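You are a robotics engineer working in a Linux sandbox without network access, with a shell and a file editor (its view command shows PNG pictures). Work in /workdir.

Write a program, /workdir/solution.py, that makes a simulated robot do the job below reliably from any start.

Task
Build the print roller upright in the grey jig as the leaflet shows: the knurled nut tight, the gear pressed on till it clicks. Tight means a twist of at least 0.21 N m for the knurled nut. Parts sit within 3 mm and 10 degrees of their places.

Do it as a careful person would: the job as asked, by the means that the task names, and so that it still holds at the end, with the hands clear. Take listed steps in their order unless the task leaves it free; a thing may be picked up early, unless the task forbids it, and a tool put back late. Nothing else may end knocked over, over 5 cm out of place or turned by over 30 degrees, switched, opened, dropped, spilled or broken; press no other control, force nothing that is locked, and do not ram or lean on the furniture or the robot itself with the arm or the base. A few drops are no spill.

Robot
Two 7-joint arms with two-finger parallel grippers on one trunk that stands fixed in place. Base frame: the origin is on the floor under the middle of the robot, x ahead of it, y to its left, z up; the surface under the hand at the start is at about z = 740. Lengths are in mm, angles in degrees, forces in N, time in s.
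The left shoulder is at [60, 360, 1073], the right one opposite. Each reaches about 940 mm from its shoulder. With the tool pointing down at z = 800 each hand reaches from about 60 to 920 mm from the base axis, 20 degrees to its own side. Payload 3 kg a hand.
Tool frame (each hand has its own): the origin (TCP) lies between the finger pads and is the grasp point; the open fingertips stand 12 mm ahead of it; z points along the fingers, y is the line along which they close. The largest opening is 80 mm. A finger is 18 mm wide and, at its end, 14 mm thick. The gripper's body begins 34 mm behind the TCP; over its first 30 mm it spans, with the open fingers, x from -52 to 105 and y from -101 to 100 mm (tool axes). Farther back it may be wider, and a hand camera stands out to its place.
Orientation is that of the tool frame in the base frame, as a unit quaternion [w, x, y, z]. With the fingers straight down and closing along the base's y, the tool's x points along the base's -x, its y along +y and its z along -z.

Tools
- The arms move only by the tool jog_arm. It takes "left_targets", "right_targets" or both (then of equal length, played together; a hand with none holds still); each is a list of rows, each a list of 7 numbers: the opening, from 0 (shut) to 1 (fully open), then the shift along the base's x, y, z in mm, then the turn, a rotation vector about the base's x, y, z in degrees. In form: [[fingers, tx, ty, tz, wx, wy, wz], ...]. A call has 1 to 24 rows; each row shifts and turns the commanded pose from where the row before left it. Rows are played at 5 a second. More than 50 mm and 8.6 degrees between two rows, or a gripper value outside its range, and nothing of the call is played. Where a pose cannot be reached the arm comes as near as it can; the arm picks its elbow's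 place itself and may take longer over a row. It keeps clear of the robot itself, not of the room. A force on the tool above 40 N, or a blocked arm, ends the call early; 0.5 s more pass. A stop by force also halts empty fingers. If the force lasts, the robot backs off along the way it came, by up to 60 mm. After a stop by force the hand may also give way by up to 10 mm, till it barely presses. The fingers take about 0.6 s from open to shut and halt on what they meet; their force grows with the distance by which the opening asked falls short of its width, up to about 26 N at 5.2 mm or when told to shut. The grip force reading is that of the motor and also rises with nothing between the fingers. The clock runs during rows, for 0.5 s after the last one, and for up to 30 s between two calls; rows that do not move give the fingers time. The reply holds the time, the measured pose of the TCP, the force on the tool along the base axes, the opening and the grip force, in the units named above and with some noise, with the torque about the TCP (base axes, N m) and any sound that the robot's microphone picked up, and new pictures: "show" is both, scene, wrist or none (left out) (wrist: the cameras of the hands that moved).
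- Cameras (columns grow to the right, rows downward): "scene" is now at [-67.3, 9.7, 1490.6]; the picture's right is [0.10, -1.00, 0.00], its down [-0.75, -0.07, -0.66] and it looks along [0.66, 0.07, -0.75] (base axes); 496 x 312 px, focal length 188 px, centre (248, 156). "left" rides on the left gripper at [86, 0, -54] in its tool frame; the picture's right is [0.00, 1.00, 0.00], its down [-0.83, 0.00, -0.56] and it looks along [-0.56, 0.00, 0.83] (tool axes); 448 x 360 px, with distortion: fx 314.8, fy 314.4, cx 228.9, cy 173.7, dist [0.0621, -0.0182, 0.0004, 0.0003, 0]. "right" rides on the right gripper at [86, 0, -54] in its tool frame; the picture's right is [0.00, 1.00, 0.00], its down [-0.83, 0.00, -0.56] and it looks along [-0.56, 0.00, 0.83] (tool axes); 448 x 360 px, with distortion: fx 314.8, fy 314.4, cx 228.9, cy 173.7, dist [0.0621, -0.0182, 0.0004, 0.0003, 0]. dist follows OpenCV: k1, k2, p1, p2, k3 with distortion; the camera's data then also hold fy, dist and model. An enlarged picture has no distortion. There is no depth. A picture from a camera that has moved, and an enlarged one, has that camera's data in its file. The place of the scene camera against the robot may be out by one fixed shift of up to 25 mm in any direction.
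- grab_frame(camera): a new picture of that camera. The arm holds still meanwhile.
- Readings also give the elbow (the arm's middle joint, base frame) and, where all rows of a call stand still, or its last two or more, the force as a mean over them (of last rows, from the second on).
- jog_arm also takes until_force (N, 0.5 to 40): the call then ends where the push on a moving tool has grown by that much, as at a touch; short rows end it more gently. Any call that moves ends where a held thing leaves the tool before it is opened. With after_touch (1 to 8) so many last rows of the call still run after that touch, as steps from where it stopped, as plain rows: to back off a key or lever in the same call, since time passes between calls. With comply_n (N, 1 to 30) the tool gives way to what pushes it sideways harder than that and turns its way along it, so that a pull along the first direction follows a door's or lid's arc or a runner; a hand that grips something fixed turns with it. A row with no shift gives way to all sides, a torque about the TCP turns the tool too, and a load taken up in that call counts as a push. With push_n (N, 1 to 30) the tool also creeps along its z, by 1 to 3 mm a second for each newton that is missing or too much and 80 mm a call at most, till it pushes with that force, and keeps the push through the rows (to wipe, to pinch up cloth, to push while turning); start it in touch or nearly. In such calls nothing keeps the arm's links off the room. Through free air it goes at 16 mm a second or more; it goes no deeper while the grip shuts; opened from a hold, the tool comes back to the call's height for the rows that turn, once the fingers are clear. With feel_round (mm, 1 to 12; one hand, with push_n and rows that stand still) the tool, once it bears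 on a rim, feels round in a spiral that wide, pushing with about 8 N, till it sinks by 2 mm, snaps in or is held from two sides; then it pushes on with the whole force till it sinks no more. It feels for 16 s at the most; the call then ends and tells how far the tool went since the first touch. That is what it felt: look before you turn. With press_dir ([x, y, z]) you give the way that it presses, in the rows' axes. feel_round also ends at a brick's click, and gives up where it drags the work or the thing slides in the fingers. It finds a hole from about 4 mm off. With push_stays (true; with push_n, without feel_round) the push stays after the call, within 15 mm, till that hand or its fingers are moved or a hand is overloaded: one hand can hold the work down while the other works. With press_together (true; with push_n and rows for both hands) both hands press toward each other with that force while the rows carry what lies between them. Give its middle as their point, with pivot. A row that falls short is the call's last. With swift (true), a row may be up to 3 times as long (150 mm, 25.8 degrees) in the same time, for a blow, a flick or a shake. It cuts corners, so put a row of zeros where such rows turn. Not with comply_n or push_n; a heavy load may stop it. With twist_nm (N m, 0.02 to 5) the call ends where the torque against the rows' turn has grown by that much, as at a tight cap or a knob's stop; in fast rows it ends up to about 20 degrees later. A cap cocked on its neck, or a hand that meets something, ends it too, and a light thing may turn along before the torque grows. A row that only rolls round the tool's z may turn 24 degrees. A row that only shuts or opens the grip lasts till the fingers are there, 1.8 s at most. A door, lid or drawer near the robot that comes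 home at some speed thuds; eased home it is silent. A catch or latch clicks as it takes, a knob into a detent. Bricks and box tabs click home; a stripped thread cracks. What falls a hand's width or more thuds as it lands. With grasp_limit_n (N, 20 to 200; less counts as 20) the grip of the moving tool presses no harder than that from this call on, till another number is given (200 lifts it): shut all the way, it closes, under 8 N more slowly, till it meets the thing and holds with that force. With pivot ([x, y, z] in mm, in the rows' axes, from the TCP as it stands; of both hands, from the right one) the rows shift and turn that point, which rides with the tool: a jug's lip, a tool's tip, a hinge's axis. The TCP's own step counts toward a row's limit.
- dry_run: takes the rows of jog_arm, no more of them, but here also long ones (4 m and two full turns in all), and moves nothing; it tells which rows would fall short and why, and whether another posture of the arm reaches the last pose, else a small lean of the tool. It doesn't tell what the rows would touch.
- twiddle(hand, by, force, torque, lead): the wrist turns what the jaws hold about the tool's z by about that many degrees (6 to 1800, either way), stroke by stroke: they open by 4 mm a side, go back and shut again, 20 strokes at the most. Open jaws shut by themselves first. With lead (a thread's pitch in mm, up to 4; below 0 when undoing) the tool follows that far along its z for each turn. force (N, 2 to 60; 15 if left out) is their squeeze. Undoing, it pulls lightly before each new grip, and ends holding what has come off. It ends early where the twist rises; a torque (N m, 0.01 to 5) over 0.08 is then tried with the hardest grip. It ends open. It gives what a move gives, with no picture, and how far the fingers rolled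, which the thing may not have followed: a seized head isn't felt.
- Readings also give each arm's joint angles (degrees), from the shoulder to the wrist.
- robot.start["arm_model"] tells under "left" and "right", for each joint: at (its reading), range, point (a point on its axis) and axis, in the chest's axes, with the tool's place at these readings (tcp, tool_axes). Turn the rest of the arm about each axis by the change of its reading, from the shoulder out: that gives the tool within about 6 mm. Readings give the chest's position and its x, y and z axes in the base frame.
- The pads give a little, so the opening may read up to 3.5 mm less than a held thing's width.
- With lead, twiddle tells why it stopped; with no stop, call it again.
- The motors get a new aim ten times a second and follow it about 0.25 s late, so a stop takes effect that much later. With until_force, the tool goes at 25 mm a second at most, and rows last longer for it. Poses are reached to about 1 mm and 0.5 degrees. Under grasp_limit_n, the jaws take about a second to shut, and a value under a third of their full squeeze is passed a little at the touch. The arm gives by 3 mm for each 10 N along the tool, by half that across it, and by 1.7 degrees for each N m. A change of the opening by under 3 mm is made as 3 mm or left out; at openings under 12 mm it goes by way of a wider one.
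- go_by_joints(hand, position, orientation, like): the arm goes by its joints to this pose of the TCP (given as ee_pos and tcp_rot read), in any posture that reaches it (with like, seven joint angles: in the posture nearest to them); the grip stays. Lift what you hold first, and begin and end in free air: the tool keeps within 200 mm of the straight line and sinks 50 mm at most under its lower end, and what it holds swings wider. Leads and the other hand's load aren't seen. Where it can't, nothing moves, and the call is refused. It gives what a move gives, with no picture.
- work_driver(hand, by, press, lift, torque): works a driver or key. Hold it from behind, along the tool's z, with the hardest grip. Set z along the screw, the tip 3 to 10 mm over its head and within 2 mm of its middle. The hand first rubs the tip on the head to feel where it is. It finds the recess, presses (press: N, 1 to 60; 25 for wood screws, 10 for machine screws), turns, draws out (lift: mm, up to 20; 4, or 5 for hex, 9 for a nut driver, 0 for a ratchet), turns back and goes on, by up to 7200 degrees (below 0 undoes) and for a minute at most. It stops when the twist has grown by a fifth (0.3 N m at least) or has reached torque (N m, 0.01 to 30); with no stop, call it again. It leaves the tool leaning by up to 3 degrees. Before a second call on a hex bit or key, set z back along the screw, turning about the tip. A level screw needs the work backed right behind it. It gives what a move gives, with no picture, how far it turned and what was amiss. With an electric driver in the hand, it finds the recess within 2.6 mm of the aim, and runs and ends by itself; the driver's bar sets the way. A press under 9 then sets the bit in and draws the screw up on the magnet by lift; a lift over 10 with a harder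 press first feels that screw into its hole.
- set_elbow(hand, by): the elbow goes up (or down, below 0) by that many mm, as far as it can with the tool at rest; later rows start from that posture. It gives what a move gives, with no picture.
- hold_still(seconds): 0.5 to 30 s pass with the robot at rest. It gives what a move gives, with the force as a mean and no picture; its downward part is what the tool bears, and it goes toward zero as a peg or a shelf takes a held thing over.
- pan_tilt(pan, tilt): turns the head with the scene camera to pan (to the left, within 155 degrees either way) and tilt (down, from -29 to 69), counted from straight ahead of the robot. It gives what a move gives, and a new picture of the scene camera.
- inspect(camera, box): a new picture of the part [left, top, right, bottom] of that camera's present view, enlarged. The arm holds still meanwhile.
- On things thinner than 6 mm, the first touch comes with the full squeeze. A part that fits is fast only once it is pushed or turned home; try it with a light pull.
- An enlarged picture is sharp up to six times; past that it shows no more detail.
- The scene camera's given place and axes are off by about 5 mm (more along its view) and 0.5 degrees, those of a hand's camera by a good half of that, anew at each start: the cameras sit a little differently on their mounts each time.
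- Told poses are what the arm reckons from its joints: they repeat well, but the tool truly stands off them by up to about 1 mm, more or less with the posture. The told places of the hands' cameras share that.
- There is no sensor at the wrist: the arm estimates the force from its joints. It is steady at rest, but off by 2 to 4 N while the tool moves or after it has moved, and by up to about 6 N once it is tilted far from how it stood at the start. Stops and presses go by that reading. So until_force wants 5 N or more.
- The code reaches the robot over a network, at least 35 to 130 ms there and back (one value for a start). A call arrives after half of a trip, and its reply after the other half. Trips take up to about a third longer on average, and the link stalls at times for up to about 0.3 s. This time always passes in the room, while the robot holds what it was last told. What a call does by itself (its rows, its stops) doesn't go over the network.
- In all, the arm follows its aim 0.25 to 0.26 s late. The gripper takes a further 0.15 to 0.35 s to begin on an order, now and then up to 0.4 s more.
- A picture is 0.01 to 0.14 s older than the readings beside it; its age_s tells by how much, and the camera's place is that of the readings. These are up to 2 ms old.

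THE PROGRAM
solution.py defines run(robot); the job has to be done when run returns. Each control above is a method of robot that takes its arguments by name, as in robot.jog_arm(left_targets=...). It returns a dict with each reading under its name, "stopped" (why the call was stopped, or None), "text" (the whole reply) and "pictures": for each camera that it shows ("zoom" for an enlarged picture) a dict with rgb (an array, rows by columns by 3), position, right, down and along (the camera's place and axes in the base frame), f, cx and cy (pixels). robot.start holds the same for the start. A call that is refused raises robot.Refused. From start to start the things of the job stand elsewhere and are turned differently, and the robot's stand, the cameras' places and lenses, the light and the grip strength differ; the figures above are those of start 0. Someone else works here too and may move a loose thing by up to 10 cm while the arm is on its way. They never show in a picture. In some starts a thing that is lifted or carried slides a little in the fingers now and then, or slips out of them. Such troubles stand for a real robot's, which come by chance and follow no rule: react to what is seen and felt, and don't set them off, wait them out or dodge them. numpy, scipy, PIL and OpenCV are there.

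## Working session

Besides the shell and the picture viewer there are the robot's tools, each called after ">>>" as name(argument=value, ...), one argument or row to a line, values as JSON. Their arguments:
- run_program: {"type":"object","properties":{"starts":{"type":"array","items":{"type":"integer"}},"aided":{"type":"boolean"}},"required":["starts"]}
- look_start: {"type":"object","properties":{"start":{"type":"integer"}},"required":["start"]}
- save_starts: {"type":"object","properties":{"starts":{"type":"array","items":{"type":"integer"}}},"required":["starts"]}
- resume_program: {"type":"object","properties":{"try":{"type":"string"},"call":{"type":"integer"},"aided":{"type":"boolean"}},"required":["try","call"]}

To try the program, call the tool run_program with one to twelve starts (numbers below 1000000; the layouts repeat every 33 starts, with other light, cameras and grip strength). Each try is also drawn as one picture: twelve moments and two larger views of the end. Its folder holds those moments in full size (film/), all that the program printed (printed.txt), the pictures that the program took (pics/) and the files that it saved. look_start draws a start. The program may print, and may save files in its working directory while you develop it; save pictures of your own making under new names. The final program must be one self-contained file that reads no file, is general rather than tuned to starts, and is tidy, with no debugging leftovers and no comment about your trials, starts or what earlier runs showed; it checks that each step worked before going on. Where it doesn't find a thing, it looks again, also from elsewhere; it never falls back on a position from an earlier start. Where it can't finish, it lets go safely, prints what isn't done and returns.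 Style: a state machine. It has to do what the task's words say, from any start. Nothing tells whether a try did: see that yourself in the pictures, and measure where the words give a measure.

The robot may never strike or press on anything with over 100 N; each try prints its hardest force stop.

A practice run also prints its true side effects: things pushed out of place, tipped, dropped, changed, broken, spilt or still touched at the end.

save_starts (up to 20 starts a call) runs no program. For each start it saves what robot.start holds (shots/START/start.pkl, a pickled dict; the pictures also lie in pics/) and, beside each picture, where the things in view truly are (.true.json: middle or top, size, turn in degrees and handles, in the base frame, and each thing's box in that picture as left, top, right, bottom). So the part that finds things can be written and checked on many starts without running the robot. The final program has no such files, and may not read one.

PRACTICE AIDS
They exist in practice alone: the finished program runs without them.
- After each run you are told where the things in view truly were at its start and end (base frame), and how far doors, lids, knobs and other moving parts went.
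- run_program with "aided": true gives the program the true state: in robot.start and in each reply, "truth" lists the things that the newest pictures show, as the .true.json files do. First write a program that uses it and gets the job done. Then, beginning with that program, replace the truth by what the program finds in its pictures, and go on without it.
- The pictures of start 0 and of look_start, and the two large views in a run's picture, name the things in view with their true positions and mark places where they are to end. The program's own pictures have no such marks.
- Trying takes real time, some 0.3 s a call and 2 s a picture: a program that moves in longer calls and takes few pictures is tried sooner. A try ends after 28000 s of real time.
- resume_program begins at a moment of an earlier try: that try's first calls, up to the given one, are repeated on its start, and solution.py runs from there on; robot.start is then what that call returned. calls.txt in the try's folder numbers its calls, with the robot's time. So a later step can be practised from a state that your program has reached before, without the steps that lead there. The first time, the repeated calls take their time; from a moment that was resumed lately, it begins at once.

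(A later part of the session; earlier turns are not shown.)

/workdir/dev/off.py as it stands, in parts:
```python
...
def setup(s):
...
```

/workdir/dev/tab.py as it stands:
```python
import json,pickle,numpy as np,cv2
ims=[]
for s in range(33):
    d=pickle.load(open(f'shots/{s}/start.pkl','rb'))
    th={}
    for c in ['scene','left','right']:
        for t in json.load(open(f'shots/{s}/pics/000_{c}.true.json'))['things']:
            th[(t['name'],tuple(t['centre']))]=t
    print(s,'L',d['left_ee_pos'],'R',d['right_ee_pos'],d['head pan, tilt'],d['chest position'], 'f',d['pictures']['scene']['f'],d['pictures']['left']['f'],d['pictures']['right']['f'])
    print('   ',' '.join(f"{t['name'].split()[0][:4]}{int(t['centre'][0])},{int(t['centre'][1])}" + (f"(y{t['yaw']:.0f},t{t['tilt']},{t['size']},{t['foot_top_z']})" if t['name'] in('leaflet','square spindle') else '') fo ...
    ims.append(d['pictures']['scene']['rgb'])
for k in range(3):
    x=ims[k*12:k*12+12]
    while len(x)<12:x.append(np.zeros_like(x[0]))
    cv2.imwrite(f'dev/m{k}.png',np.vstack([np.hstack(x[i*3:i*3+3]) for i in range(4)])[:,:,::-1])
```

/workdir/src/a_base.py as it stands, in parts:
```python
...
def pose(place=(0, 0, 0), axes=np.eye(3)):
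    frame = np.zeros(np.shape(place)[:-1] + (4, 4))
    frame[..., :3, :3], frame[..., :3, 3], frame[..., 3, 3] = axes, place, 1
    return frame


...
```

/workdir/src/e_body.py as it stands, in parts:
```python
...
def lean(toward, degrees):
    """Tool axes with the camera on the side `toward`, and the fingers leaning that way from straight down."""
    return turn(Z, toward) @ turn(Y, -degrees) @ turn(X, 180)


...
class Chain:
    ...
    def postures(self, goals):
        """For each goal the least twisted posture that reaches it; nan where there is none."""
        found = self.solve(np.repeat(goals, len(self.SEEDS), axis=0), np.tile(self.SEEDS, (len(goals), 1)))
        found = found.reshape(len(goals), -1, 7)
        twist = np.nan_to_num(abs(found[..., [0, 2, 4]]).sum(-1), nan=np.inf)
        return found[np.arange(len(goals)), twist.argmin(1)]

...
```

```bash
cd /workdir && cut -c1-260 runs/027_start4/log.txt | head -130
```

```text
4 8s     travel right 2 [ 400.7 -429.6 1099.7] [ 10 -39 -18 149 -13  69   0] [ 19  -2 -17   0 -11   1  10] 0.1
6 11s     travel left 2 [ 439.8  319.9 1069.8] [ -1  -6   5 124   3  96   3] [-2  0  2  0  0  0  0] 0.1
10 17s     travel left 2 [ 440.1    0.7 1069.6] [ 16  13  21 101  15  93  35] [ 4  0 -5  0  1  0 -1] 0.1
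14 22s     travel left 2 [ 648.4   27.9 1069.7] [11 32 12 75 24 86 63] [-2  0  3  0 -1 -1  0] 0.1
21 40s     travel left 3 [ 811.4   28.  1069.3] [ -10   46   46   76  -27   37 -191] [0 0 0 0 0 0 0] 0.3
26 48s     travel left 3 [ 800.3  300.4 1070.1] [ -21   23   28  101  -29   25 -155] [-25   2  27  -1 -21   2  13] 0.1
30 54s     travel left 2 [ 580.4  319.5 1069.7] [ -17  -15   23  148    9   12 -181] [-19  -1  21   0  17   0 -12] 0.1
34 62s     set_elbow {'hand': 'left', 'by': 33.23516925339095} {} [482.0, 401.9, 1070.8] [-1.2, 1.0, -2.6] [0.02, -0.18, 0.0]
35 63s     travel left 2 [ 482.1  402.  1069.9] [ -16  -32   15  158  -28   31 -114] [-15  -1  15   1  13  -4  -9] 0.1
39 70s     travel left 2 [ 358.6  391.9 1070.4] [-28 -32  32 146  -8  86 -46] [-30  -5  27   0  10  -3 -11] 0.1
43 75s     travel left 2 [ 358.8  132.3 1069.3] [-22 -14  58 125   5  96 -15] [-29  -5  26   0   5   0  -6] 0.1
47 82s     set_elbow {'hand': 'left', 'by': 24.141862854002056} {} [358.4, -157.4, 1070.3] [-0.7, -0.3, -1.5] [0.01, 0.03, -0.37]
48 83s     travel left 2 [ 358.4 -158.5 1070.1] [ 35  37  32  68  -6 110  22] [-9  2 15  0 -6  0  4] 0.1
53 92s     travel left 3 [ 481.9 -178.6 1070.1] [ 35  35  35  76 -50  91 -59] [-13   3  19   0 -10   4   3] 0.1
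57 98s     set_elbow {'hand': 'left', 'by': 15.855622081579668} {} [690.8, -149.4, 1070.8] [-0.8, 1.7, -1.9] [-0.17, -0.13, 0.06]
58 100s     travel left 2 [ 690.1 -150.1 1068.7] [  27   39   22   72  -47   52 -114] [-11   1  16   0 -12   3   4] 0.1
62 106s     travel left 2 [ 860.1  149.4 1069.6] [  -1   39   23   74  -37   38 -143] [-16   2  22  -1 -20   4  10] 0.1
66 111s     travel left 2 [ 640.1  159.6 1070.6] [  -8    0   26  128  -31   20 -134] [-17   0  17   0   0   0   0] 0.1
68 113s survey [714.6 184.2 775.6] az0.3 up[ 0.   0.  57.3] [666.6 360.2 740. ] az1.2 up[ 0.   0.  57.3] [('bea', [491, 126]), ('red', [733, 54]), ('blu', [649, -4]), ('blu', [607, 242]), ('whi', [834, 229]), ('knu', [609, 123]), ('gea', [484, 241]), ('bea', [
70 142s     travel left 2 [714.8 184.  885.4] [  4  31   6 109 -95   8 -78] [-10   0  11   0  -4   4   0] 0.1
75 149s     travel left 3 [715.3 184.3 801.8] [   9   42    1  101 -114    8  -57] [ -32   -5   30  -15 -104   26   83] 0.2
78 152s socket [715.3 185.1 771.7] az0.1 up[ 0.   0.  57.3] 0.97 [ 83.3  -3.5 -54. ]
78 152s choose 0 approach ('white spacer', 'left', False, -6.0, '[834.2 229.6 750.7] az0.0 up[  0.   -0.  -57.3]') 12 2.7
80 161s     travel left 2 [834.4 229.9 821.2] [  -4   67   26   53  -27   64 -160] [-12   3  24  -1 -25   3   8] 0.1
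82 162s   approach pick [833.  229.9 748.6] az0.0 up[ 0.   0.  57.3] true [833.0, 230.0, 744.0] yaw 29.0 tilt 0
85 168s     feel 0.3 [832.7 230.  753.1]
86 170s     grip 35.1 [0.1 0.2 4.5]
89 179s     set_elbow {'hand': 'left', 'by': 16.322127033544575} {} [550.9, -105.8, 826.1] [0.1, -0.6, -1.0] [0.08, 0.02, -0.08]
90 179s     travel left 2 [ 551.1 -105.3  824.9] [  25   42   20   96  -20   43 -124] [-11   2  13   0 -13   1   7] 0.1
92 181s   load True 0.96 [ 0.2 -0.1  4.6] [ 551.4 -105.2  820.2] az-0.0 up[ 0.   0.5 57.3] true [551.0, -105.0, 816.0] yaw 29.0 tilt 0
93 186s     feel 0.5 [ 550.3 -105.3  755. ]
96 191s choose 0 approach ('spindle', 'left', True, -22.2, '[713.1 318.1 771.4] az0.3 up[ -0.1  19.6 -53.8]') 12 1.6
98 198s     travel left 2 [713.1 318.  841.4] [   3   37    4   99  -30   49 -151] [-5  0  6  0 -4  1  2] 0.1
100 199s   approach pick [713.1 320.2 768.4] az0.2 up[ 0.   0.  57.3] true [713.0, 320.0, 769.0] yaw 0.0 tilt 90
103 206s     feel 1.2 [713.3 319.4 769.1]
104 207s     grip 13.9 [-0.1 -0.4  2.1]
108 218s     travel left 2 [713.1 184.8 887.1] [  42   36  -22  121 -153   61    0] [ 3  0 -3  0  0 -1  1] 0.2
110 219s   load True 0.78 [ 0.  -0.1 -0.6] [712.5 184.9 887.1] az145.7 up[-57.3  -0.1  -0.2] true [713.0, 184.0, 887.0] yaw 0.0 tilt 0
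113 224s     feel 0.7 [715.8 185.1 840.9]
117 233s     travel left 2 [695.  184.6 966.3] [  21   19  -12  120  -66    3 -103] [ 10   0 -11   0   4  -3  -2] 0.1
120 234s   inspect 1 [715.1 184.6 775.9] az0.1 up[ 0.   0.  57.3] 0.67
120 234s choose 1 approach ('bearer disc', 'left', True, -0.2, '[503.  21. 755.] az68.9 up[ 13.2  34.4 -43.9]') 11 1.6
122 241s     travel left 2 [503.2  21.8 825.8] [ 52  33  -6 110 -36  61 -39] [ 4  0 -4  0  2 -1 -2] 0.1
124 242s   approach pick [503.6  23.3 748.6] az-20.8 up[ 0.   0.  57.3] true [503.0, 23.0, 744.0] yaw -21.0 tilt 0
127 249s     feel 0.7 [503.   21.4 757.8]
128 251s     grip 52.4 [-4.3 -0.1  8.3]
132 259s     travel left 3 [712.9 184.5 973.9] [  18   20   -8  117  -60    5 -110] [ 8  0 -8  0  4 -2 -2] 0.1
134 260s   load True 0.99 [-5.   0.   8.8] [714.7 184.5 963.7] az-0.2 up[ 2.2 -1.5 57.2] true [715.0, 184.0, 960.0] yaw 0.0 tilt 0
138 270s     feel 1.5 [712.8 185.  839.6]
142 276s     travel left 2 [694.9 185.6 966.7] [  24   19  -15  120  -62    3 -105] [ 13   0 -14   1   7  -3  -4] 0.1
145 278s   inspect 2 [715.  184.4 783.5] az0.1 up[ 0.   0.  57.3] 1.0
145 278s choose 2 approach ('red ring', 'left', True, -0.1, '[732.6  52.4 756.4] az76.2 up[  8.8  35.8 -43.9]') 10 1.5
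148 286s     travel left 3 [731.9  52.7 826.3] [ 39  64 -10  56 -28  76 -59] [  5   0 -11   0  10  -1  -3] 0.2
150 287s   approach pick [732.8  55.  758.9] az-13.9 up[ 0.   0.  57.3] true [733.0, 55.0, 750.0] yaw -14.0 tilt 0
153 294s     feel 1.2 [731.3  52.8 755. ]
154 296s     grip 50.7 [ 4.5  0.9 -1.3]
158 305s     travel left 3 [712.7 186.4 973.3] [  19   20   -9  118  -58    4 -112] [ 9  0 -9  0  5 -2 -3] 0.1
160 306s   load True 0.92 [ 5.5 -0.1 -2. ] [715.6 186.2 978.5] az-0.4 up[-0.1 -1.6 57.3] true [715.0, 186.0, 968.0] yaw 0.0 tilt 0
164 316s     feel 1.0 [712.  185.  839.1]
168 322s     travel left 2 [695.  184.3 966.5] [  22   19  -13  120  -64    3 -105] [ 11   0 -12   1   6  -2  -3] 0.1
171 324s   inspect 3 [714.9 184.5 805.4] az0.1 up[ 0.   0.  57.3] 1.0
171 324s choose 3 approach ('white spacer', 'left', True, -0.1, '[ 550.4 -107.1  758.1] az75.0 up[  9.5  35.6 -43.9]') 9 2.3
174 333s     travel left 3 [ 551.4 -106.9  827.4] [ 55  56  -5  67 -26  82 -43] [ 4  0 -6  0  5 -1 -2] 0.1
176 334s   approach pick [ 551.3 -105.   748.7] az0.0 up[ 0.   0.  57.3] true [551.0, -105.0, 744.0] yaw 29.0 tilt 0
179 340s     feel 1.1 [ 550.2 -107.3  755.3]
180 342s     grip 34.0 [-2.6  0.2  6.8]
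184 351s     travel left 3 [712.7 184.7 972.8] [  19   20   -9  118  -58    5 -111] [ 8  0 -9  1  6 -2 -4] 0.1
186 352s   load True 0.9 [-2.1 -0.1  6.3] [715.1 184.8 966.7] az-0.0 up[-0.2  0.6 57.3] true [715.0, 185.0, 962.0] yaw 44.0 tilt 0
190 362s     feel 1.3 [712.6 185.2 839.4]
194 368s     travel left 2 [694.7 184.6 966.7] [  22   18  -12  120  -64    3 -105] [ 11   0 -12   1   6  -2  -3] 0.1
197 370s   inspect 4 [715.1 185.6 812.3] az0.1 up[ 0.   0.  57.3] 1.0
197 370s choose 4 approach ('blue ring', 'left', True, -0.5, '[647.3  -4.2 757.7] az51.6 up[ 22.9  28.9 -43.9]') 8 1.4
200 378s     travel left 3 [647.1  -4.4 828.6] [ 46  46  -7  89 -43  55 -59] [  8   0 -10   0   8  -3  -3] 0.1
202 380s   approach pick [649.   -2.4 758. ] az-38.2 up[ 0.   0.  57.3] true [649.0, -2.0, 750.0] yaw -39.0 tilt 0
205 386s     feel 0.7 [647.9  -4.1 755.2]
206 388s     grip 50.7 [ 3.5 -0.1 -1. ]
210 396s     travel left 3 [712.9 185.3 973.9] [  16   20   -6  117  -60    5 -110] [ 5  0 -6  0  4 -2 -3] 0.1
212 397s   load True 0.91 [ 4.8  0.  -2.4] [715.1 185.2 979. ] az-1.2 up[ 0.6 -2.6 57.2] true [715.0, 185.0, 969.0] yaw -1.0 tilt 0
216 407s     feel 1.2 [713.4 185.1 839.3]
220 413s     travel left 2 [695.7 185.7 966.5] [  20   19  -11  120  -66    4 -103] [  9   0 -10   0   4  -2  -2] 0.1
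223 414s   inspect 5 [715.5 184.3 834.3] az0.1 up[ 0.   0.  57.3] 0.81
223 414s choose 5 approach ('white spacer', 'left', True, -0.3, '[313.6 166.7 756.6] az60.0 up[ 18.4  31.9 -43.9]') 7 1.7
225 422s     travel left 2 [314.  166.9 826.5] [ 47   5   4 157 -52  49 -21] [ 18   0 -18   0   2  -1  -1] 0.1
227 423s   approach pick [314.4 168.4 749. ] az0.0 up[ 0.   0.  57.3] true [314.0, 168.0, 744.0] yaw -22.0 tilt 0
230 430s     feel 0.7 [313.  166.4 756. ]
231 432s     grip 34.6 [-2.7  0.2  7. ]
235 440s     travel left 3 [713.2 185.9 973.1] [  15   20   -5  117  -59    5 -111] [ 5  0 -5  0  4 -1 -3] 0.2
237 441s   load True 0.86 [-2.6 -0.   6.7] [715.6 186.  966.2] az-0.0 up[-0.4  0.5 57.3] true [715.0, 186.0, 961.0] yaw 8.0 tilt 0
241 451s     feel 0.9 [712.7 185.  851.1]
245 458s     set_elbow {'hand': 'left', 'by': 68.29242504675358} {'left hand out of reach, approached as far as the arm can': 'row 1'} [695.8, 185.1, 966.8] [-1.4, -0.8, -1.9] [0.12, -0.29, 0.14]
246 459s     travel left 2 [695.8 185.2 966.7] [  54   38  -51   94 -136  -23  -15] [ 43  19 -51 -24 -65 -30  86] 0.1
249 460s   inspect 6 [715.3 184.3 841.2] az0.1 up[ 0.   0.  57.3] 1.0
249 460s choose 6 approach ('red ring', 'left', True, -0.4, '[384.5 181.5 755.5] az103.9 up[ -8.9  35.7 -43.9]') 6 0.9
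252 467s     jog_arm {} {'left hand out of reach, approached as far as the arm can': 'row 2 (row 2: joint 5, 6 at its end (1 is at the shoulder); short by 11.0 mm and 4.0 degrees)'} [579.5, 157.4, 864.9] [-1.2, 0.7, -3.5] [0.17, -0.23, -0.04]
253 468s     set_elbow {'hand': 'left', 'by': 149.80060187254776} {'left hand out of reach, approached as far as the arm can': 'row 1'} [579.5, 157.1, 864.8] [-1.4, 1.0, -3.8] [0.17, -0.27, -0.07]
253 468s !! travel the left hand fell short of its way
253 468s !! approach the left hand fell short of its way
254 470s choose 6 approach ('red ring', 'left', True, -0.4, '[384.5 181.5 755.5] az103.9 up[ -8.9  35.7 -43.9]') 6 0.9
256 477s     jog_arm {} {'left hand out of reach, approached as far as the arm can': 'row 1 (row 1: joint 6, 7 at its end (1 is at the shoulder); short by 5.0 mm and 3.0 degrees)'} [612.8, -5.2, 838.3] [-2.3, 1.0, -3.8] [-0.08, -0.51, 0.05]
257 478s     set_elbow {'hand': 'left', 'by': 268.0495212188273} {'left hand out of reach, approached as far as the arm can': 'row 1'} [612.8, -5.2, 838.4] [-2.3, 1.1, -3.1] [-0.01, -0.44, 0.0]
257 478s !! travel the left hand fell short of its way
257 478s !! approach the left hand fell short of its way
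258 480s choose 6 approach ('red ring', 'left', True, -0.4, '[384.5 181.5 755.5] az103.9 up[ -8.9  35.7 -43.9]') 6 0.9
259 485s     jog_arm {} {'left hand out of reach, approached as far as the arm can': 'row 14 (row 14: joint 6, 7 at its end (1 is at the shoulder); short by 3.0 mm and 2.0 degrees)'} [678.5, 70.2, 809.7] [-1.7, 0.9, -2.2] [0.05, -0.28, -0.06]
260 486s     jog_arm {} {'left hand out of reach, approached as far as the arm can': 'row 1 (row 1: joint 6, 7 at its end (1 is at the shoulder); short by 8.0 mm and 3.0 degrees)'} [671.2, 76.6, 815.4] [-2.1, 1.6, -2.2] [0.0, -0.45, 0.09]
261 486s     set_elbow {'hand': 'left', 'by': 333.614900703707} {'left hand out of reach, approached as far as the arm can': 'row 1'} [671.2, 76.0, 815.4] [-1.8, 1.2, -2.9] [0.07, -0.43, 0.05]
261 486s !! travel the left hand fell short of its way
261 486s !! approach the left hand fell short of its way
263 489s choose 6 approach ('red ring', 'left', True, -0.4, '[384.5 181.5 755.5] az103.9 up[ -8.9  35.7 -43.9]') 6 0.9
263 489s !! route the left hand finds no clear way
263 489s !! travel the left hand finds no clear way
263 489s !! approach the left hand finds no clear way
264 492s choose 6 approach ('red ring', 'left', True, -0.4, '[384.5 181.5 755.5] az103.9 up[ -8.9  35.7 -43.9]') 6 0.9
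264 492s !! route the left hand finds no clear way
264 492s !! travel the left hand finds no clear way
264 492s !! approach the left hand finds no clear way
265 496s choose 6 approach ('red ring', 'left', True, -0.4, '[384.5 181.5 755.5] az103.9 up[ -8.9  35.7 -43.9]') 6 0.9
265 496s !! route the left hand finds no clear way
265 496s !! travel the left hand finds no clear way
265 496s !! approach the left hand finds no clear way
266 500s choose 6 approach ('red ring', 'left', True, -0.4, '[384.5 181.5 755.5] az103.9 up[ -8.9  35.7 -43.9]') 6 0.9
266 500s !! route the left hand finds no clear way
266 500s !! travel the left hand finds no clear way
266 500s !! approach the left hand finds no clear way
267 504s choose 6 approach ('red ring', 'left', True, -0.4, '[384.5 181.5 755.5] az103.9 up[ -8.9  35.7 -43.9]') 6 0.8
267 504s !! route the left hand finds no clear way
267 504s !! travel the left hand finds no clear way
267 504s !! approach the left hand finds no clear way
268 507s choose 6 approach ('red ring', 'left', True, -0.4, '[384.5 181.5 755.5] az103.9 up[ -8.9  35.7 -43.9]') 6 0.8
268 507s !! route the left hand finds no clear way
```

```bash
cd /workdir && ls runs/027_start4 && ls runs/027_start4/film && python dev/tab.py | head -50
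```

```text
calls.txt
film
film.png
log.txt
pics
printed.txt
solution.py
views.pkl
00_0s.png
01_23s.png
02_50s.png
03_81s.png
04_105s.png
05_160s.png
06_198s.png
07_245s.png
08_304s.png
09_399s.png
10_492s.png
11_579s.png
0 L [470.5, 309.0, 1054.2] R [521.9, -117.1, 1036.3] [5.7, 48.6] [-0.0, -0.2, 1073.0] f 188.1 314.8 314.8
    bear558,208 bear618,109 blac532,51 blue400,153 blue878,150 knur474,44 leaf727,413(y1,t0,[420.0, 193.0, 265.0],[740.0, 1005.0]) red591,-108 red658,202 squa763,270(y0,t90,[28.0, 28.0, 180.0],[755.0, 783.0]) whit443,328 whit698,13 whit871,250
1 L [533.0, 396.4, 1017.0] R [477.8, -83.2, 997.6] [17.1, 50.6] [0.0, -0.1, 1073.0] f 233.6 314.8 314.8
    bear403,371 bear635,-14 blac286,221 blue425,114 blue520,238 knur501,69 leaf732,467(y4,t0,[420.0, 193.0, 265.0],[740.0, 1005.0]) red439,282 red875,23 squa713,320(y0,t90,[28.0, 28.0, 180.0],[755.0, 783.0]) whit317,152 whit615,193 whit802,140
2 L [483.4, 321.3, 1046.2] R [625.6, -114.7, 1029.9] [2.4, 51.8] [0.2, 0.0, 1072.9] f 192.6 314.8 314.8
    bear488,233 bear504,57 blac363,232 blue625,-78 blue805,66 knur290,156 leaf601,421(y-1,t0,[420.0, 193.0, 265.0],[740.0, 1005.0]) red441,-48 red822,-105 squa713,270(y0,t90,[28.0, 28.0, 180.0],[755.0, 783.0]) whit359,-51 whit571,63 whit884,281
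3 L [513.4, 375.2, 991.0] R [510.6, -120.2, 988.5] [4.7, 50.6] [-0.0, 0.1, 1073.0] f 245.3 314.8 314.8
    bear439,68 bear635,121 blac402,184 blue349,-120 blue812,204 knur554,32 leaf769,421(y-1,t0,[420.0, 193.0, 265.0],[740.0, 1005.0]) red437,-15 red797,62 squa713,270(y0,t90,[28.0, 28.0, 180.0],[755.0, 783.0]) whit507,116 whit554,273 whit632,206
4 L [385.3, 341.9, 1029.4] R [481.7, -57.1, 991.9] [4.0, 52.4] [-0.0, 0.0, 1072.9] f 189.0 314.8 314.8
    bear489,127 bear503,23 blac484,243 blue607,243 blue649,-2 knur610,125 leaf664,457(y1,t0,[420.0, 193.0, 265.0],[740.0, 1005.0]) red384,183 red733,55 squa713,320(y0,t90,[28.0, 28.0, 180.0],[755.0, 783.0]) whit314,168 whit355,256 whit833,230
5 L [497.1, 298.5, 1022.4] R [511.7, -73.6, 1000.7] [10.6, 47.0] [-0.0, 0.2, 1073.0] f 250.9 314.8 314.8
    bear677,-51 bear726,48 blac477,-93 blue642,103 blue882,50 knur402,210 leaf759,409(y-2,t0,[420.0, 193.0, 265.0],[740.0, 1005.0]) red766,-38 red885,171 squa763,270(y0,t90,[28.0, 28.0, 180.0],[755.0, 783.0]) whit495,206 whit632,269 whit811,36
6 L [501.4, 444.2, 1049.0] R [484.3, 26.2, 996.3] [16.8, 50.0] [0.1, 0.0, 1072.9] f 197.1 314.8 314.8
    bear326,-29 bear389,173 blac625,257 blue418,57 blue825,109 knur748,6 leaf759,475(y-2,t0,[420.0, 193.0, 265.0],[740.0, 1005.0]) red519,116 red943,306 squa713,320(y0,t90,[28.0, 28.0, 180.0],[755.0, 783.0]) whit478,409 whit666,36 whit834,188
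7 L [452.4, 343.1, 1043.3] R [519.9, -142.3, 1035.5] [12.2, 49.4] [-0.1, 0.1, 1072.9] f 212.0 314.8 314.8
    bear610,65 bear745,207 blac389,319 blue506,214 blue595,148 knur593,222 leaf697,419(y-2,t0,[420.0, 193.0, 265.0],[740.0, 1005.0]) red365,26 red831,197 squa713,270(y0,t90,[28.0, 28.0, 180.0],[755.0, 783.0]) whit450,58 whit626,-75 whit784,1
8 L [483.6, 287.8, 1061.4] R [618.2, -148.0, 1062.8] [6.6, 49.6] [0.1, -0.0, 1073.0] f 223.2 314.8 314.8
    bear462,-80 bear735,-65 blac499,137 blue354,105 blue595,-47 knur669,270 leaf817,425(y2,t0,[420.0, 193.0, 265.0],[740.0, 1005.0]) red375,-106 red625,80 squa763,270(y0,t90,[28.0, 28.0, 180.0],[755.0, 783.0]) whit510,308 whit615,249 whit885,71
9 L [399.9, 374.8, 1026.1] R [557.0, 2.7, 1086.8] [13.5, 52.0] [-0.0, 0.1, 1073.0] f 222.9 314.8 314.8
    bear418,159 bear528,-8 blac434,273 blue628,33 blue721,71 knur467,403 leaf776,463(y1,t0,[420.0, 193.0, 265.0],[740.0, 1005.0]) red289,154 red565,168 squa713,320(y0,t90,[28.0, 28.0, 180.0],[755.0, 783.0]) whit538,246 whit817,290 whit818,153
10 L [454.8, 355.2, 1015.4] R [533.0, -68.2, 995.6] [17.8, 52.5] [0.2, 0.0, 1073.0] f 200.7 314.8 314.8
    bear451,214 bear545,288 blac398,311 blue307,172 blue604,42 knur527,196 leaf750,473(y-1,t0,[420.0, 193.0, 265.0],[740.0, 1005.0]) red376,-52 red789,1 squa713,320(y0,t90,[28.0, 28.0, 180.0],[755.0, 783.0]) whit623,154 whit623,233 whit799,119
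11 L [543.6, 434.8, 1017.5] R [626.9, -125.1, 1067.7] [12.4, 48.7] [0.1, 0.1, 1073.2] f 251.8 314.8 314.8
    bear407,160 bear660,296 blac342,394 blue617,57 blue651,219 knur471,320 leaf830,527(y1,t0,[420.0, 193.0, 265.0],[740.0, 1005.0]) red482,437 red792,94 squa763,370(y0,t90,[28.0, 28.0, 180.0],[755.0, 783.0]) whit484,-52 whit717,65 whit886,272
12 L [416.8, 357.2, 1066.6] R [549.0, -136.1, 1027.3] [16.5, 52.1] [0.1, 0.1, 1073.0] f 249.4 314.8 314.8
    bear404,192 bear649,128 blac391,76 blue424,-49 blue822,28 knur716,10 red584,272 red861,194 squa763,270(y0,t90,[28.0, 28.0, 180.0],[755.0, 783.0]) whit463,53 whit562,177 whit815,-54
13 L [412.1, 386.4, 1013.1] R [482.7, -45.1, 1044.4] [16.8, 50.1] [0.0, -0.0, 1073.0] f 221.8 314.8 314.8
    bear390,183 bear441,42 blac569,235 blue492,142 blue606,152 knur424,316 leaf778,432(y0,t0,[420.0, 193.0, 265.0],[740.0, 1005.0]) red843,59 red852,-73 squa763,270(y0,t90,[28.0, 28.0, 180.0],[755.0, 783.0]) whit513,314 whit686,80 whit907,155
14 L [457.5, 358.2, 1027.2] R [480.0, -69.9, 1034.7] [17.6, 50.6] [-0.1, 0.0, 1072.8] f 255.9 314.8 314.8
    bear423,-19 bear437,210 blac434,335 blue563,8 blue648,84 knur845,276 leaf765,479(y0,t0,[420.0, 193.0, 265.0],[740.0, 1005.0]) red737,80 red785,-27 squa763,320(y0,t90,[28.0, 28.0, 180.0],[755.0, 783.0]) whit320,224 whit632,331 whit858,124
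15 L [389.7, 343.2, 1084.0] R [567.5, -119.5, 1034.6] [15.8, 49.2] [-0.2, -0.0, 1072.8] f 231.1 314.8 314.8
    bear504,63 bear562,-166 blac383,159 blue401,360 blue633,197 knur733,9 red524,186 red855,72 squa763,270(y0,t90,[28.0, 28.0, 180.0],[755.0, 783.0]) whit618,64 whit618,277 whit707,-93
16 L [409.6, 501.7, 1060.6] R [534.9, 30.0, 1017.5] [25.7, 52.9] [0.1, -0.0, 1072.8] f 249.7 314.8 314.8
    bear315,248 bear466,207 blac686,89 blue395,24 blue565,77 knur818,289 leaf680,520(y1,t0,[420.0, 193.0, 265.0],[740.0, 1005.0]) red553,296 red816,219 squa713,370(y0,t90,[28.0, 28.0, 180.0],[755.0, 783.0]) whit399,391 whit589,219 whit758,138
17 L [433.8, 426.7, 989.3] R [407.5, -51.3, 1075.8] [12.1, 51.3] [0.0, -0.0, 1073.0] f 202.2 314.8 314.8
    bear309,154 bear445,347 blac390,-86 blue626,58 blue812,49 knur557,39 leaf729,426(y-1,t0,[420.0, 193.0, 265.0],[740.0, 1005.0]) red537,-148 red590,154 squa713,270(y0,t90,[28.0, 28.0, 180.0],[755.0, 783.0]) whit391,137 whit495,240 whit705,-45
18 L [496.4, 429.0, 1008.8] R [483.3, -42.3, 1022.8] [8.1, 52.5] [-0.1, -0.0, 1073.1] f 202.6 314.8 314.8
    bear499,70 bear556,-68 blac290,-19 blue621,122 blue845,49 knur449,238 leaf667,472(y0,t0,[420.0, 193.0, 265.0],[740.0, 1005.0]) red397,127 red638,-14 squa713,320(y0,t90,[28.0, 28.0, 180.0],[755.0, 783.0]) whit570,275 whit629,217 whit814,182
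19 L [417.1, 383.0, 1075.6] R [483.1, 44.9, 1025.4] [19.4, 46.1] [-0.1, -0.2, 1072.8] f 257.8 314.8 314.8
    bear626,340 bear660,178 blac535,528 blue707,271 blue923,196 knur724,88 red437,211 red761,356 squa813,420(y0,t90,[28.0, 28.0, 180.0],[755.0, 783.0]) whit380,324 whit541,318 whit940,371
20 L [478.8, 469.0, 1053.0] R [483.1, 41.6, 999.1] [12.9, 51.0] [-0.0, 0.0, 1072.7] f 217.5 314.8 314.8
    bear417,267 bear506,103 blac311,130 blue322,240 blue773,35 knur432,179 leaf715,529(y0,t0,[420.0, 193.0, 265.0],[740.0, 1005.0]) red447,425 red637,18 squa713,370(y0,t90,[28.0, 28.0, 180.0],[755.0, 783.0]) whit391,120 whit585,392 whit607,168
21 L [496.8, 338.7, 989.0] R [483.7, -38.4, 999.6] [19.8, 51.4] [-0.1, -0.0, 1073.0] f 231.2 314.8 314.8
    bear485,295 bear588,299 blac325,180 blue429,170 blue735,16 knur535,194 leaf715,529(y0,t0,[420.0, 193.0, 265.0],[740.0, 1005.0]) red401,299 red811,106 squa713,370(y0,t90,[28.0, 28.0, 180.0],[755.0, 783.0]) whit590,-16 whit598,125 whit873,348
22 L [466.0, 425.5, 990.7] R [602.4, -120.6, 1015.5] [13.2, 50.7] [0.0, -0.0, 1073.0] f 197.5 314.8 314.8
    bear479,42 bear570,209 blac375,338 blue273,187 blue721,-21 knur585,22 leaf782,410(y2,t0,[420.0, 193.0, 265.0],[740.0, 1005.0]) red355,161 red835,134 squa713,270(y0,t90,[28.0, 28.0, 180.0],[755.0, 783.0]) whit353,47 whit478,291 whit801,51
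23 L [456.8, 365.7, 1080.4] R [586.1, -41.1, 1080.9] [13.1, 51.7] [-0.1, -0.1, 1072.9] f 205.7 314.8 314.8
    bear484,415 bear639,239 blac305,16 blue459,33 blue613,-32 knur404,227 leaf775,455(y2,t0,[420.0, 193.0, 265.0],[740.0, 1005.0]) red560,117 red719,29 squa713,320(y0,t90,[28.0, 28.0, 180.0],[755.0, 783.0]) whit327,197 whit529,236 whit827,262
24 L [426.5, 437.6, 1052.8] R [640.7, 4.3, 1056.9] [11.5, 50.4] [0.0, -0.1, 1073.0] f 246.5 314.8 314.8
    bear485,225 bear595,211 blac386,322 blue508,360 blue760,140 knur597,299 leaf793,557(y-2,t0,[420.0, 193.0, 265.0],[740.0, 1005.0]) red396,75 red669,137 squa763,420(y0,t90,[28.0, 28.0, 180.0],[755.0, 783.0]) whit330,216 whit671,348 whit843,195
```

```bash
cd /workdir/dev && cat > t1.py <<'E'
from off import *
j=setup(4); c=j.left.chain
print(c.low,c.high); print(j.right.chain.low,j.right.chain.high)
print(c.points, c.tool[:3,3])
for az in (0,20,30,45,60):
    print('az',az)
    for x,y in ((715,135),(715,235),(765,135),(765,285),(815,135),(815,285)):
        g=np.array([pose((x,y,z),lean(az,40)) for z in (800,840,975)])
        print('  ',x,y,*[np.nan_to_num(q).astype(int) for q in c.postures(g)])
E
OMP_NUM_THREADS=1 python t1.py; python tab.py | grep -o "squa[0-9,]*" | sort | uniq -c; python tab.py | tail -16
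```

```text
[-160.  -95. -160.   10. -160.  -29. -205.] [160.  95. 160. 170. 160. 175. 115.]
[-160.  -95. -160.   10. -160.  -29. -205.] [160.  95. 160. 170. 160. 175. 115.]
[[  60.   360.  1072.9]
 [  60.   360.  1072.9]
 [-136.1  354.9 1320.7]
 [ -71.4  349.8 1371.7]
 [ 297.2  342.6 1236.4]
 [ 297.2  342.6 1236.4]
 [ 385.2  342.  1129.4]] [ 385.2  342.  1029.4]
az 0
   715 135 [  48   50  -34  112  -18  -14 -126] [ 15  38   0 103 -97   9 -71] [  13   22    2  113  -63   11 -105]
   715 235 [  31   45  -22  119   -5  -21 -152] [  33   39  -25  122  -11  -18 -148] [   6   19   -1  119  -62    3 -113]
   765 135 [  39   53  -28  100  -27   -8 -122] [  37   47  -26  102  -33   -5 -119] [  12   28    2  104  -54   13 -115]
   765 285 [  17   48  -14  110   -9  -17 -157] [  17   42  -14  112  -13  -14 -155] [  12   24   -8  116  -20    0 -154]
   815 135 [  29   57  -19   88  -28   -1 -126] [  28   51  -17   90  -31    1 -126] [  21   36   -7   94  -31   12 -134]
   815 285 [  13   53  -10   98  -13  -10 -156] [  12   47  -10  100  -15   -7 -155] [   8   31   -4  104  -15    4 -159]
az 20
   715 135 [ 15  42   3 102 -87  26 -63] [ 15  37   4 104 -82  26 -68] [ 17  22   2 110 -62  29 -88]
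   715 235 [  8  39   1 107 -98  19 -58] [  8  34   1 110 -92  18 -64] [ 10  18   0 117 -65  20 -91]
   765 135 [ 15  48   3  91 -79  25 -72] [ 20  43  -3  95 -70  23 -78] [ 17  29   2  99 -57  30 -95]
   765 285 [  4  44  -1  98 -92  14 -67] [  4  39  -1 101 -86  14 -74] [   2   24    2  109  -61   18 -100]
   815 135 [ 19  55  -3  80 -63  23 -85] [ 19  50  -2  83 -61  24 -89] [  16   37    1   87  -51   32 -102]
   815 285 [  4  51  -1  88 -78  14 -82] [  4  46   0  91 -73  15 -88] [   5   31    0   98  -51   19 -110]
az 30
   715 135 [ 17  43   4 100 -78  33 -61] [ 23  38  -2 103 -70  31 -67] [ 19  23   3 107 -59  38 -82]
   715 235 [  9  39   2 107 -88  26 -58] [  9  34   2 110 -83  26 -63] [ 12  18   0 115 -63  29 -85]
   765 135 [ 22  49  -3  90 -67  30 -71] [ 22  44  -2  93 -64  31 -75] [ 19  30   2  96 -55  39 -88]
   765 285 [  4  44   1  98 -85  22 -66] [  4  39   1 101 -80  23 -72] [  8  24  -1 107 -58  26 -93]
   815 135 [ 21  56  -2  77 -59  32 -81] [ 20  51  -1  80 -58  33 -84] [ 19  38   1  83 -50  41 -94]
   815 285 [  4  51   1  87 -75  23 -78] [  4  46   1  90 -71  24 -82] [   7   32    0   96  -52   28 -100]
az 45
   715 135 [ 25  44  -1  97 -62  41 -60] [ 25  40   0  99 -60  43 -63] [ 22  26   3 101 -53  51 -74]
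   715 235 [ 11  40   3 105 -75  37 -56] [ 11  35   3 107 -71  38 -60] [ 15  20   1 110 -57  42 -76]
   765 135 [ 24  51  -1  85 -57  42 -67] [ 24  46  -1  87 -56  44 -69] [ 22  34   2  89 -50  52 -79]
   765 285 [  7  45   2  96 -73  34 -64] [  6  40   2  99 -70  35 -68] [ 11  26   0 102 -55  39 -83]
   815 135 [ 23  60  -2  70 -52  45 -75] [ 22  55  -1  73 -51  47 -77] [ 21  43   1  75 -47  55 -86]
   815 285 [  6  52   2  84 -67  36 -72] [  6  47   3  87 -64  37 -75] [ 10  34   0  90 -51  41 -89]
az 60
   715 135 [ 27  48   0  90 -52  52 -56] [ 26  43   0  91 -51  54 -58] [ 25  31   3  92 -47  64 -67]
   715 235 [ 14  42   3 100 -63  47 -53] [ 19  37  -2 102 -57  46 -58] [ 17  24   1 103 -50  55 -69]
   765 135 [ 26  55  -1  76 -49  55 -62] [ 25  51   0  78 -48  57 -64] [ 24  39   1  79 -45  66 -72]
   765 285 [ 10  47   2  91 -62  45 -60] [  9  43   3  93 -60  47 -63] [ 13  29   0  96 -50  52 -75]
   815 135 [ 25  66  -2  57 -44  60 -71] [ 24  61  -1  60 -44  61 -72] [ 24  50   0  61 -43  70 -79]
   815 285 [  9  55   2  77 -57  48 -68] [ 13  50  -3  80 -51  47 -72] [ 13  38   0  82 -47  55 -81]Traceback (most recent call last):
  File "/workdir/dev/tab.py", line 4, in <module>
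    d=pickle.load(open(f'shots/{s}/start.pkl','rb'))
                  ~~~~^^^^^^^^^^^^^^^^^^^^^^^^^^^^^
FileNotFoundError: [Errno 2] No such file or directory: 'shots/0/start.pkl'
Traceback (most recent call last):
  File "/workdir/dev/tab.py", line 4, in <module>
    d=pickle.load(open(f'shots/{s}/start.pkl','rb'))
                  ~~~~^^^^^^^^^^^^^^^^^^^^^^^^^^^^^
FileNotFoundError: [Errno 2] No such file or directory: 'shots/0/start.pkl'
```

View /workdir/runs/027_start4/film.png

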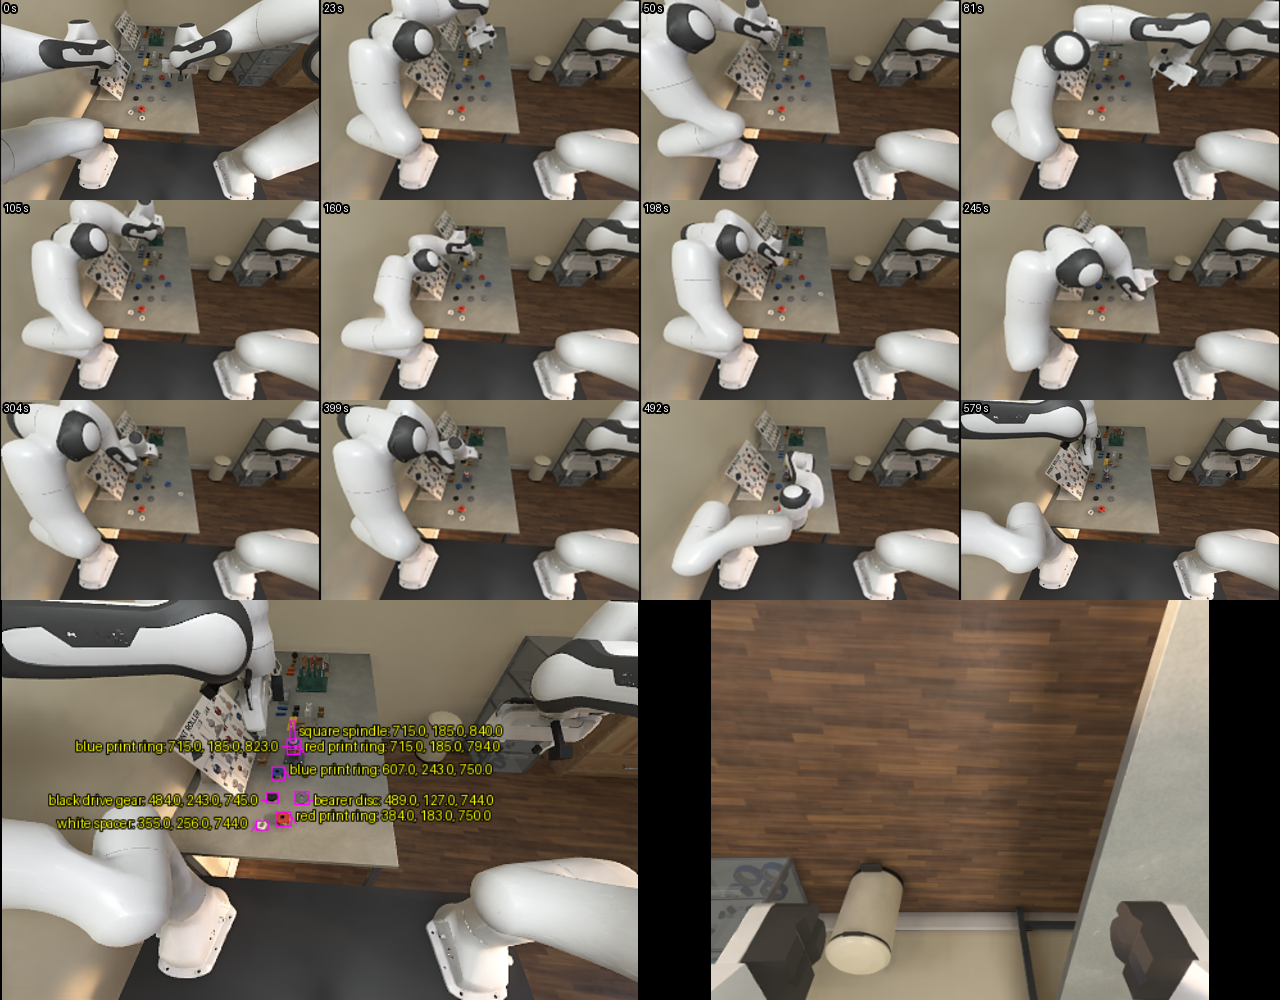

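```bash
cd /workdir; python dev/tab.py | grep -o "squa[0-9,]*" | sort | uniq -c; python dev/tab.py | tail -16; cd dev; cat > t1.py <<'E'
from off import *
j=setup(4); c=j.left.chain
for az in (90,-90,180):
    print('az',az)
    for x,y in ((715,135),(715,235),(765,135),(765,285),(815,135),(815,235),(815,285)):
        g=np.array([pose((x,y,z),lean(az,40)) for z in (800,840,975)])
        print('  ',x,y,*[np.nan_to_num(q).astype(int) for q in c.postures(g)])
print('spindle')
for az in (0,10,20,30,60,70,80,90,110):
    print('az',az)
    for x,y in ((715,135),(715,235),(765,135),(765,285),(815,285)):
        g=np.array([pose((x,y,z),lean(az,90)) for z in (840,890)])
        print('  ',x,y,*[np.nan_to_num(q).astype(int) for q in c.postures(g)])
E
OMP_NUM_THREADS=1 python t1.py
```

```text
      6 squa713,270
     10 squa713,320
      3 squa713,370
      8 squa763,270
      2 squa763,320
      2 squa763,370
      1 squa763,420
      1 squa813,420
25 L [551.6, 306.0, 1090.6] R [482.3, -53.8, 1023.9] [10.2, 51.0] [0.0, -0.1, 1073.0] f 200.9 314.8 314.8
    bear323,200 bear536,134 blac467,303 blue808,64 blue819,168 knur355,-20 leaf797,402(y-1,t0,[420.0, 193.0, 265.0],[740.0, 1005.0]) red598,19 red774,-27 squa713,270(y0,t90,[28.0, 28.0, 180.0],[755.0, 783.0]) whit559,258 whit614,140 whit692,211
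26 L [580.5, 339.6, 1037.9] R [582.6, -163.6, 1049.3] [7.9, 48.5] [-0.2, -0.1, 1073.0] f 238.7 314.8 314.8
    bear619,62 bear694,211 blac398,17 blue485,-89 blue600,164 knur484,118 leaf765,429(y0,t0,[420.0, 193.0, 265.0],[740.0, 1005.0]) red502,206 red816,29 squa763,270(y0,t90,[28.0, 28.0, 180.0],[755.0, 783.0]) whit425,307 whit622,-50 whit935,276
27 L [441.2, 315.6, 1006.0] R [681.0, -112.8, 1064.4] [21.2, 52.5] [-0.2, -0.1, 1073.1] f 224.0 314.8 314.8
    bear336,37 bear466,67 blac549,241 blue577,164 blue675,42 knur435,448 leaf715,479(y0,t0,[420.0, 193.0, 265.0],[740.0, 1005.0]) red316,403 red838,92 squa713,320(y0,t90,[28.0, 28.0, 180.0],[755.0, 783.0]) whit509,330 whit660,260 whit855,8
28 L [527.0, 440.0, 1061.0] R [481.9, -51.7, 1011.8] [18.3, 51.1] [0.2, -0.0, 1072.9] f 229.7 314.8 314.8
    bear423,113 bear597,225 blac532,366 blue553,-13 blue714,-17 knur796,-13 leaf812,460(y3,t0,[420.0, 193.0, 265.0],[740.0, 1005.0]) red559,137 red823,176 squa713,320(y0,t90,[28.0, 28.0, 180.0],[755.0, 783.0]) whit292,211 whit384,19 whit831,100
29 L [470.8, 333.6, 1054.3] R [482.2, -54.2, 1031.2] [16.8, 48.5] [-0.1, -0.0, 1073.1] f 242.7 314.8 314.8
    bear598,198 bear619,83 blac414,297 blue738,311 blue780,84 knur572,340 leaf753,523(y1,t0,[420.0, 193.0, 265.0],[740.0, 1005.0]) red376,144 red877,139 squa763,370(y0,t90,[28.0, 28.0, 180.0],[755.0, 783.0]) whit481,122 whit671,276 whit857,365
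30 L [370.7, 418.7, 1079.3] R [485.7, 1.1, 1037.8] [2.0, 50.6] [0.0, 0.0, 1073.2] f 190.3 314.8 314.8
    bear385,226 bear743,8 blac395,-7 blue653,138 blue661,-84 knur880,238 red436,125 red637,245 squa763,320(y0,t90,[28.0, 28.0, 180.0],[755.0, 783.0]) whit564,162 whit636,23 whit871,121
31 L [420.0, 308.6, 1053.3] R [481.4, -59.5, 1014.5] [2.1, 49.4] [0.2, -0.0, 1073.0] f 228.4 314.8 314.8
    bear394,284 bear620,243 blac628,78 blue502,-51 blue628,154 knur725,68 leaf756,405(y2,t0,[420.0, 193.0, 265.0],[740.0, 1005.0]) red590,-93 red859,-64 squa763,270(y0,t90,[28.0, 28.0, 180.0],[755.0, 783.0]) whit454,40 whit753,-102 whit844,195
32 L [378.3, 412.4, 1072.1] R [483.9, 39.5, 1038.8] [8.6, 50.1] [0.0, 0.1, 1072.9] f 221.1 314.8 314.8
    bear316,305 bear607,-97 blac553,316 blue620,172 blue818,10 knur828,314 leaf681,481(y0,t0,[420.0, 193.0, 265.0],[740.0, 1005.0]) red511,164 red825,180 squa713,320(y0,t90,[28.0, 28.0, 180.0],[755.0, 783.0]) whit392,270 whit446,-22 whit682,18
az 90
   715 135 [ 28  58   0  68 -35  76 -46] [ 27  54   0  70 -35  79 -47] [ 27  44   1  68 -35  89 -53]
   715 235 [ 20  50  -1  84 -39  66 -46] [ 20  46   0  85 -39  69 -48] [ 19  34   1  84 -38  79 -55]
   765 135 [ 28  74  -3  41 -31  85 -54] [ 27  68  -1  45 -33  87 -55] [ 27  59  -1  42 -34  97 -61]
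   765 285 [ 16  56  -2  73 -39  67 -53] [ 16  52  -2  75 -39  69 -55] [ 15  41   0  74 -38  79 -61]
   815 135 [0 0 0 0 0 0 0] [0 0 0 0 0 0 0] [0 0 0 0 0 0 0]
   815 235 [ 19  81  -3  29 -34  85 -63] [ 18  72   0  38 -38  85 -62] [ 18  63   1  36 -38  94 -68]
   815 285 [ 13  70   1  48 -41  76 -60] [ 16  65  -3  52 -36  76 -62] [ 16  55  -2  51 -36  86 -68]
az -90
   715 135 [ 5 46  8 94 52 43 60] [ 5 41  8 96 50 45 63] [ 4 28  7 97 45 54 73]
   715 235 [ 2 44  1 96 54 51 53] [ 2 39  0 98 52 53 55] [ 2 26  0 99 46 62 65]
   765 135 [ 5 54  7 80 47 48 66] [ 5 49  7 82 46 50 68] [ 5 37  6 83 42 58 77]
   765 285 [-2 52  0 82 48 58 56] [-1 47  0 84 47 60 58] [-1 35 -1 84 44 69 66]
   815 135 [ 5 64  7 61 40 55 73] [ 5 60  7 64 40 56 75] [ 4 48  6 65 39 65 82]
   815 235 [ 1 62  1 64 45 61 65] [ 1 57  0 66 45 63 67] [ 1 46  0 67 43 71 74]
   815 285 [-2 62  0 63 44 64 63] [-2 58  0 66 44 65 64] [-2 46 -1 66 42 74 71]
az 180
   715 135 [0 0 0 0 0 0 0] [0 0 0 0 0 0 0] [0 0 0 0 0 0 0]
   715 235 [0 0 0 0 0 0 0] [0 0 0 0 0 0 0] [0 0 0 0 0 0 0]
   765 135 [0 0 0 0 0 0 0] [0 0 0 0 0 0 0] [0 0 0 0 0 0 0]
   765 285 [0 0 0 0 0 0 0] [0 0 0 0 0 0 0] [0 0 0 0 0 0 0]
   815 135 [0 0 0 0 0 0 0] [0 0 0 0 0 0 0] [0 0 0 0 0 0 0]
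   815 235 [0 0 0 0 0 0 0] [0 0 0 0 0 0 0] [0 0 0 0 0 0 0]
   815 285 [0 0 0 0 0 0 0] [0 0 0 0 0 0 0] [0 0 0 0 0 0 0]
spindle
az 0
   715 135 [  41   44  -16  114 -147   64   -1] [  39   36  -14  117 -149   62   -5]
   715 235 [  44   44  -28  120 -155   65   10] [  45   36  -30  123 -157   62    7]
   765 135 [  40   49  -18  103 -148   58   -2] [  38   42  -17  107 -149   56   -5]
   765 285 [  44   52  -35  112 -159   60   18] [  52   49  -44  114 -159   55   22]
   815 285 [  41   57  -36  100 -158   54   18] [  47   54  -43  102 -160   49   22]
az 10
   715 135 [  30   43   -2  112 -138   70  -13] [  28   36   -1  115 -138   68  -17]
   715 235 [  32   41  -14  119 -145   68   -3] [  30   33  -12  122 -147   65   -6]
   765 135 [  30   48   -5  102 -138   64  -15] [  28   41   -3  105 -139   62  -18]
   765 285 [  31   46  -21  111 -150   61    1] [  29   38  -19  114 -151   59   -1]
   815 285 [  29   52  -21   99 -149   55    0] [  28   45  -20  102 -151   53   -2]
az 20
   715 135 [  25   45    5  109 -128   76  -21] [  24   38    6  112 -128   74  -24]
   715 235 [  21   41    0  117 -136   74  -14] [  19   34    1  120 -136   71  -17]
   765 135 [  23   50    4   98 -130   72  -25] [  23   44    5  102 -129   70  -27]
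   765 285 [  21   45   -7  109 -140   66  -11] [  20   38   -6  112 -140   64  -14]
   815 285 [  19   50   -8   97 -139   61  -14] [  18   44   -7  101 -140   58  -16]
az 30
   715 135 [  34   48   -2  103 -113   76  -24] [  34   41   -1  107 -112   75  -27]
   715 235 [  19   43    4  113 -125   78  -20] [  18   36    5  116 -125   76  -23]
   765 135 [  25   53    4   93 -118   76  -30] [  25   47    5   97 -117   75  -33]
   765 285 [  13   46    3  106 -131   73  -21] [  13   39    3  110 -130   71  -23]
   815 285 [  12   52    2   95 -131   68  -25] [  11   45    3   98 -130   66  -27]
az 60
   715 135 [ 36  61   0  78 -84  94 -39] [ 36  55   0  82 -85  94 -41]
   715 235 [ 28  54   0  93 -91  89 -32] [ 28  47   0  97 -91  89 -35]
   765 135 [ 36  69  -3  63 -83  91 -46] [ 36  62  -2  69 -84  91 -48]
   765 285 [ 23  57  -1  86 -95  84 -35] [ 23  50  -1  91 -95  84 -37]
   815 285 [ 23  64  -4  72 -93  81 -41] [ 18  58   3  77 -99  85 -44]
az 70
   715 135 [ 38  69  -1  64 -76 101 -45] [ 37  62   0  69 -77 102 -46]
   715 235 [ 29  59   0  83 -82  95 -37] [ 29  52   0  87 -82  96 -39]
   765 135 [ 36  82  -4  41 -76 100 -55] [ 36  72  -4  51 -77 100 -55]
   765 285 [ 25  62  -2  76 -85  90 -40] [ 24  56  -2  81 -86  91 -42]
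   815 285 [ 24  72  -5  58 -83  88 -48] [ 19  65   3  65 -91  92 -49]
az 80
   715 135 [ 39  81  -4  42 -69 110 -53] [ 38  72  -3  52 -70 110 -53]
   715 235 [ 30  65  -1  71 -74 102 -41] [ 30  58   0  75 -75 103 -43]
   765 135 [0 0 0 0 0 0 0] [0 0 0 0 0 0 0]
   765 285 [ 22  70   2  62 -83 101 -46] [ 22  63   2  68 -82 101 -47]
   815 285 [0 0 0 0 0 0 0] [ 25  77  -6  44 -77  98 -58]
az 90
   715 135 [0 0 0 0 0 0 0] [0 0 0 0 0 0 0]
   715 235 [ 28  74   1  54 -72 113 -47] [ 31  67  -3  61 -68 111 -48]
   765 135 [0 0 0 0 0 0 0] [0 0 0 0 0 0 0]
   765 285 [ 23  84   0  37 -76 110 -55] [ 23  73   1  49 -77 110 -54]
   815 285 [0 0 0 0 0 0 0] [0 0 0 0 0 0 0]
az 110
   715 135 [0 0 0 0 0 0 0] [0 0 0 0 0 0 0]
   715 235 [0 0 0 0 0 0 0] [0 0 0 0 0 0 0]
   765 135 [0 0 0 0 0 0 0] [0 0 0 0 0 0 0]
   765 285 [0 0 0 0 0 0 0] [0 0 0 0 0 0 0]
   815 285 [0 0 0 0 0 0 0] [0 0 0 0 0 0 0]
```

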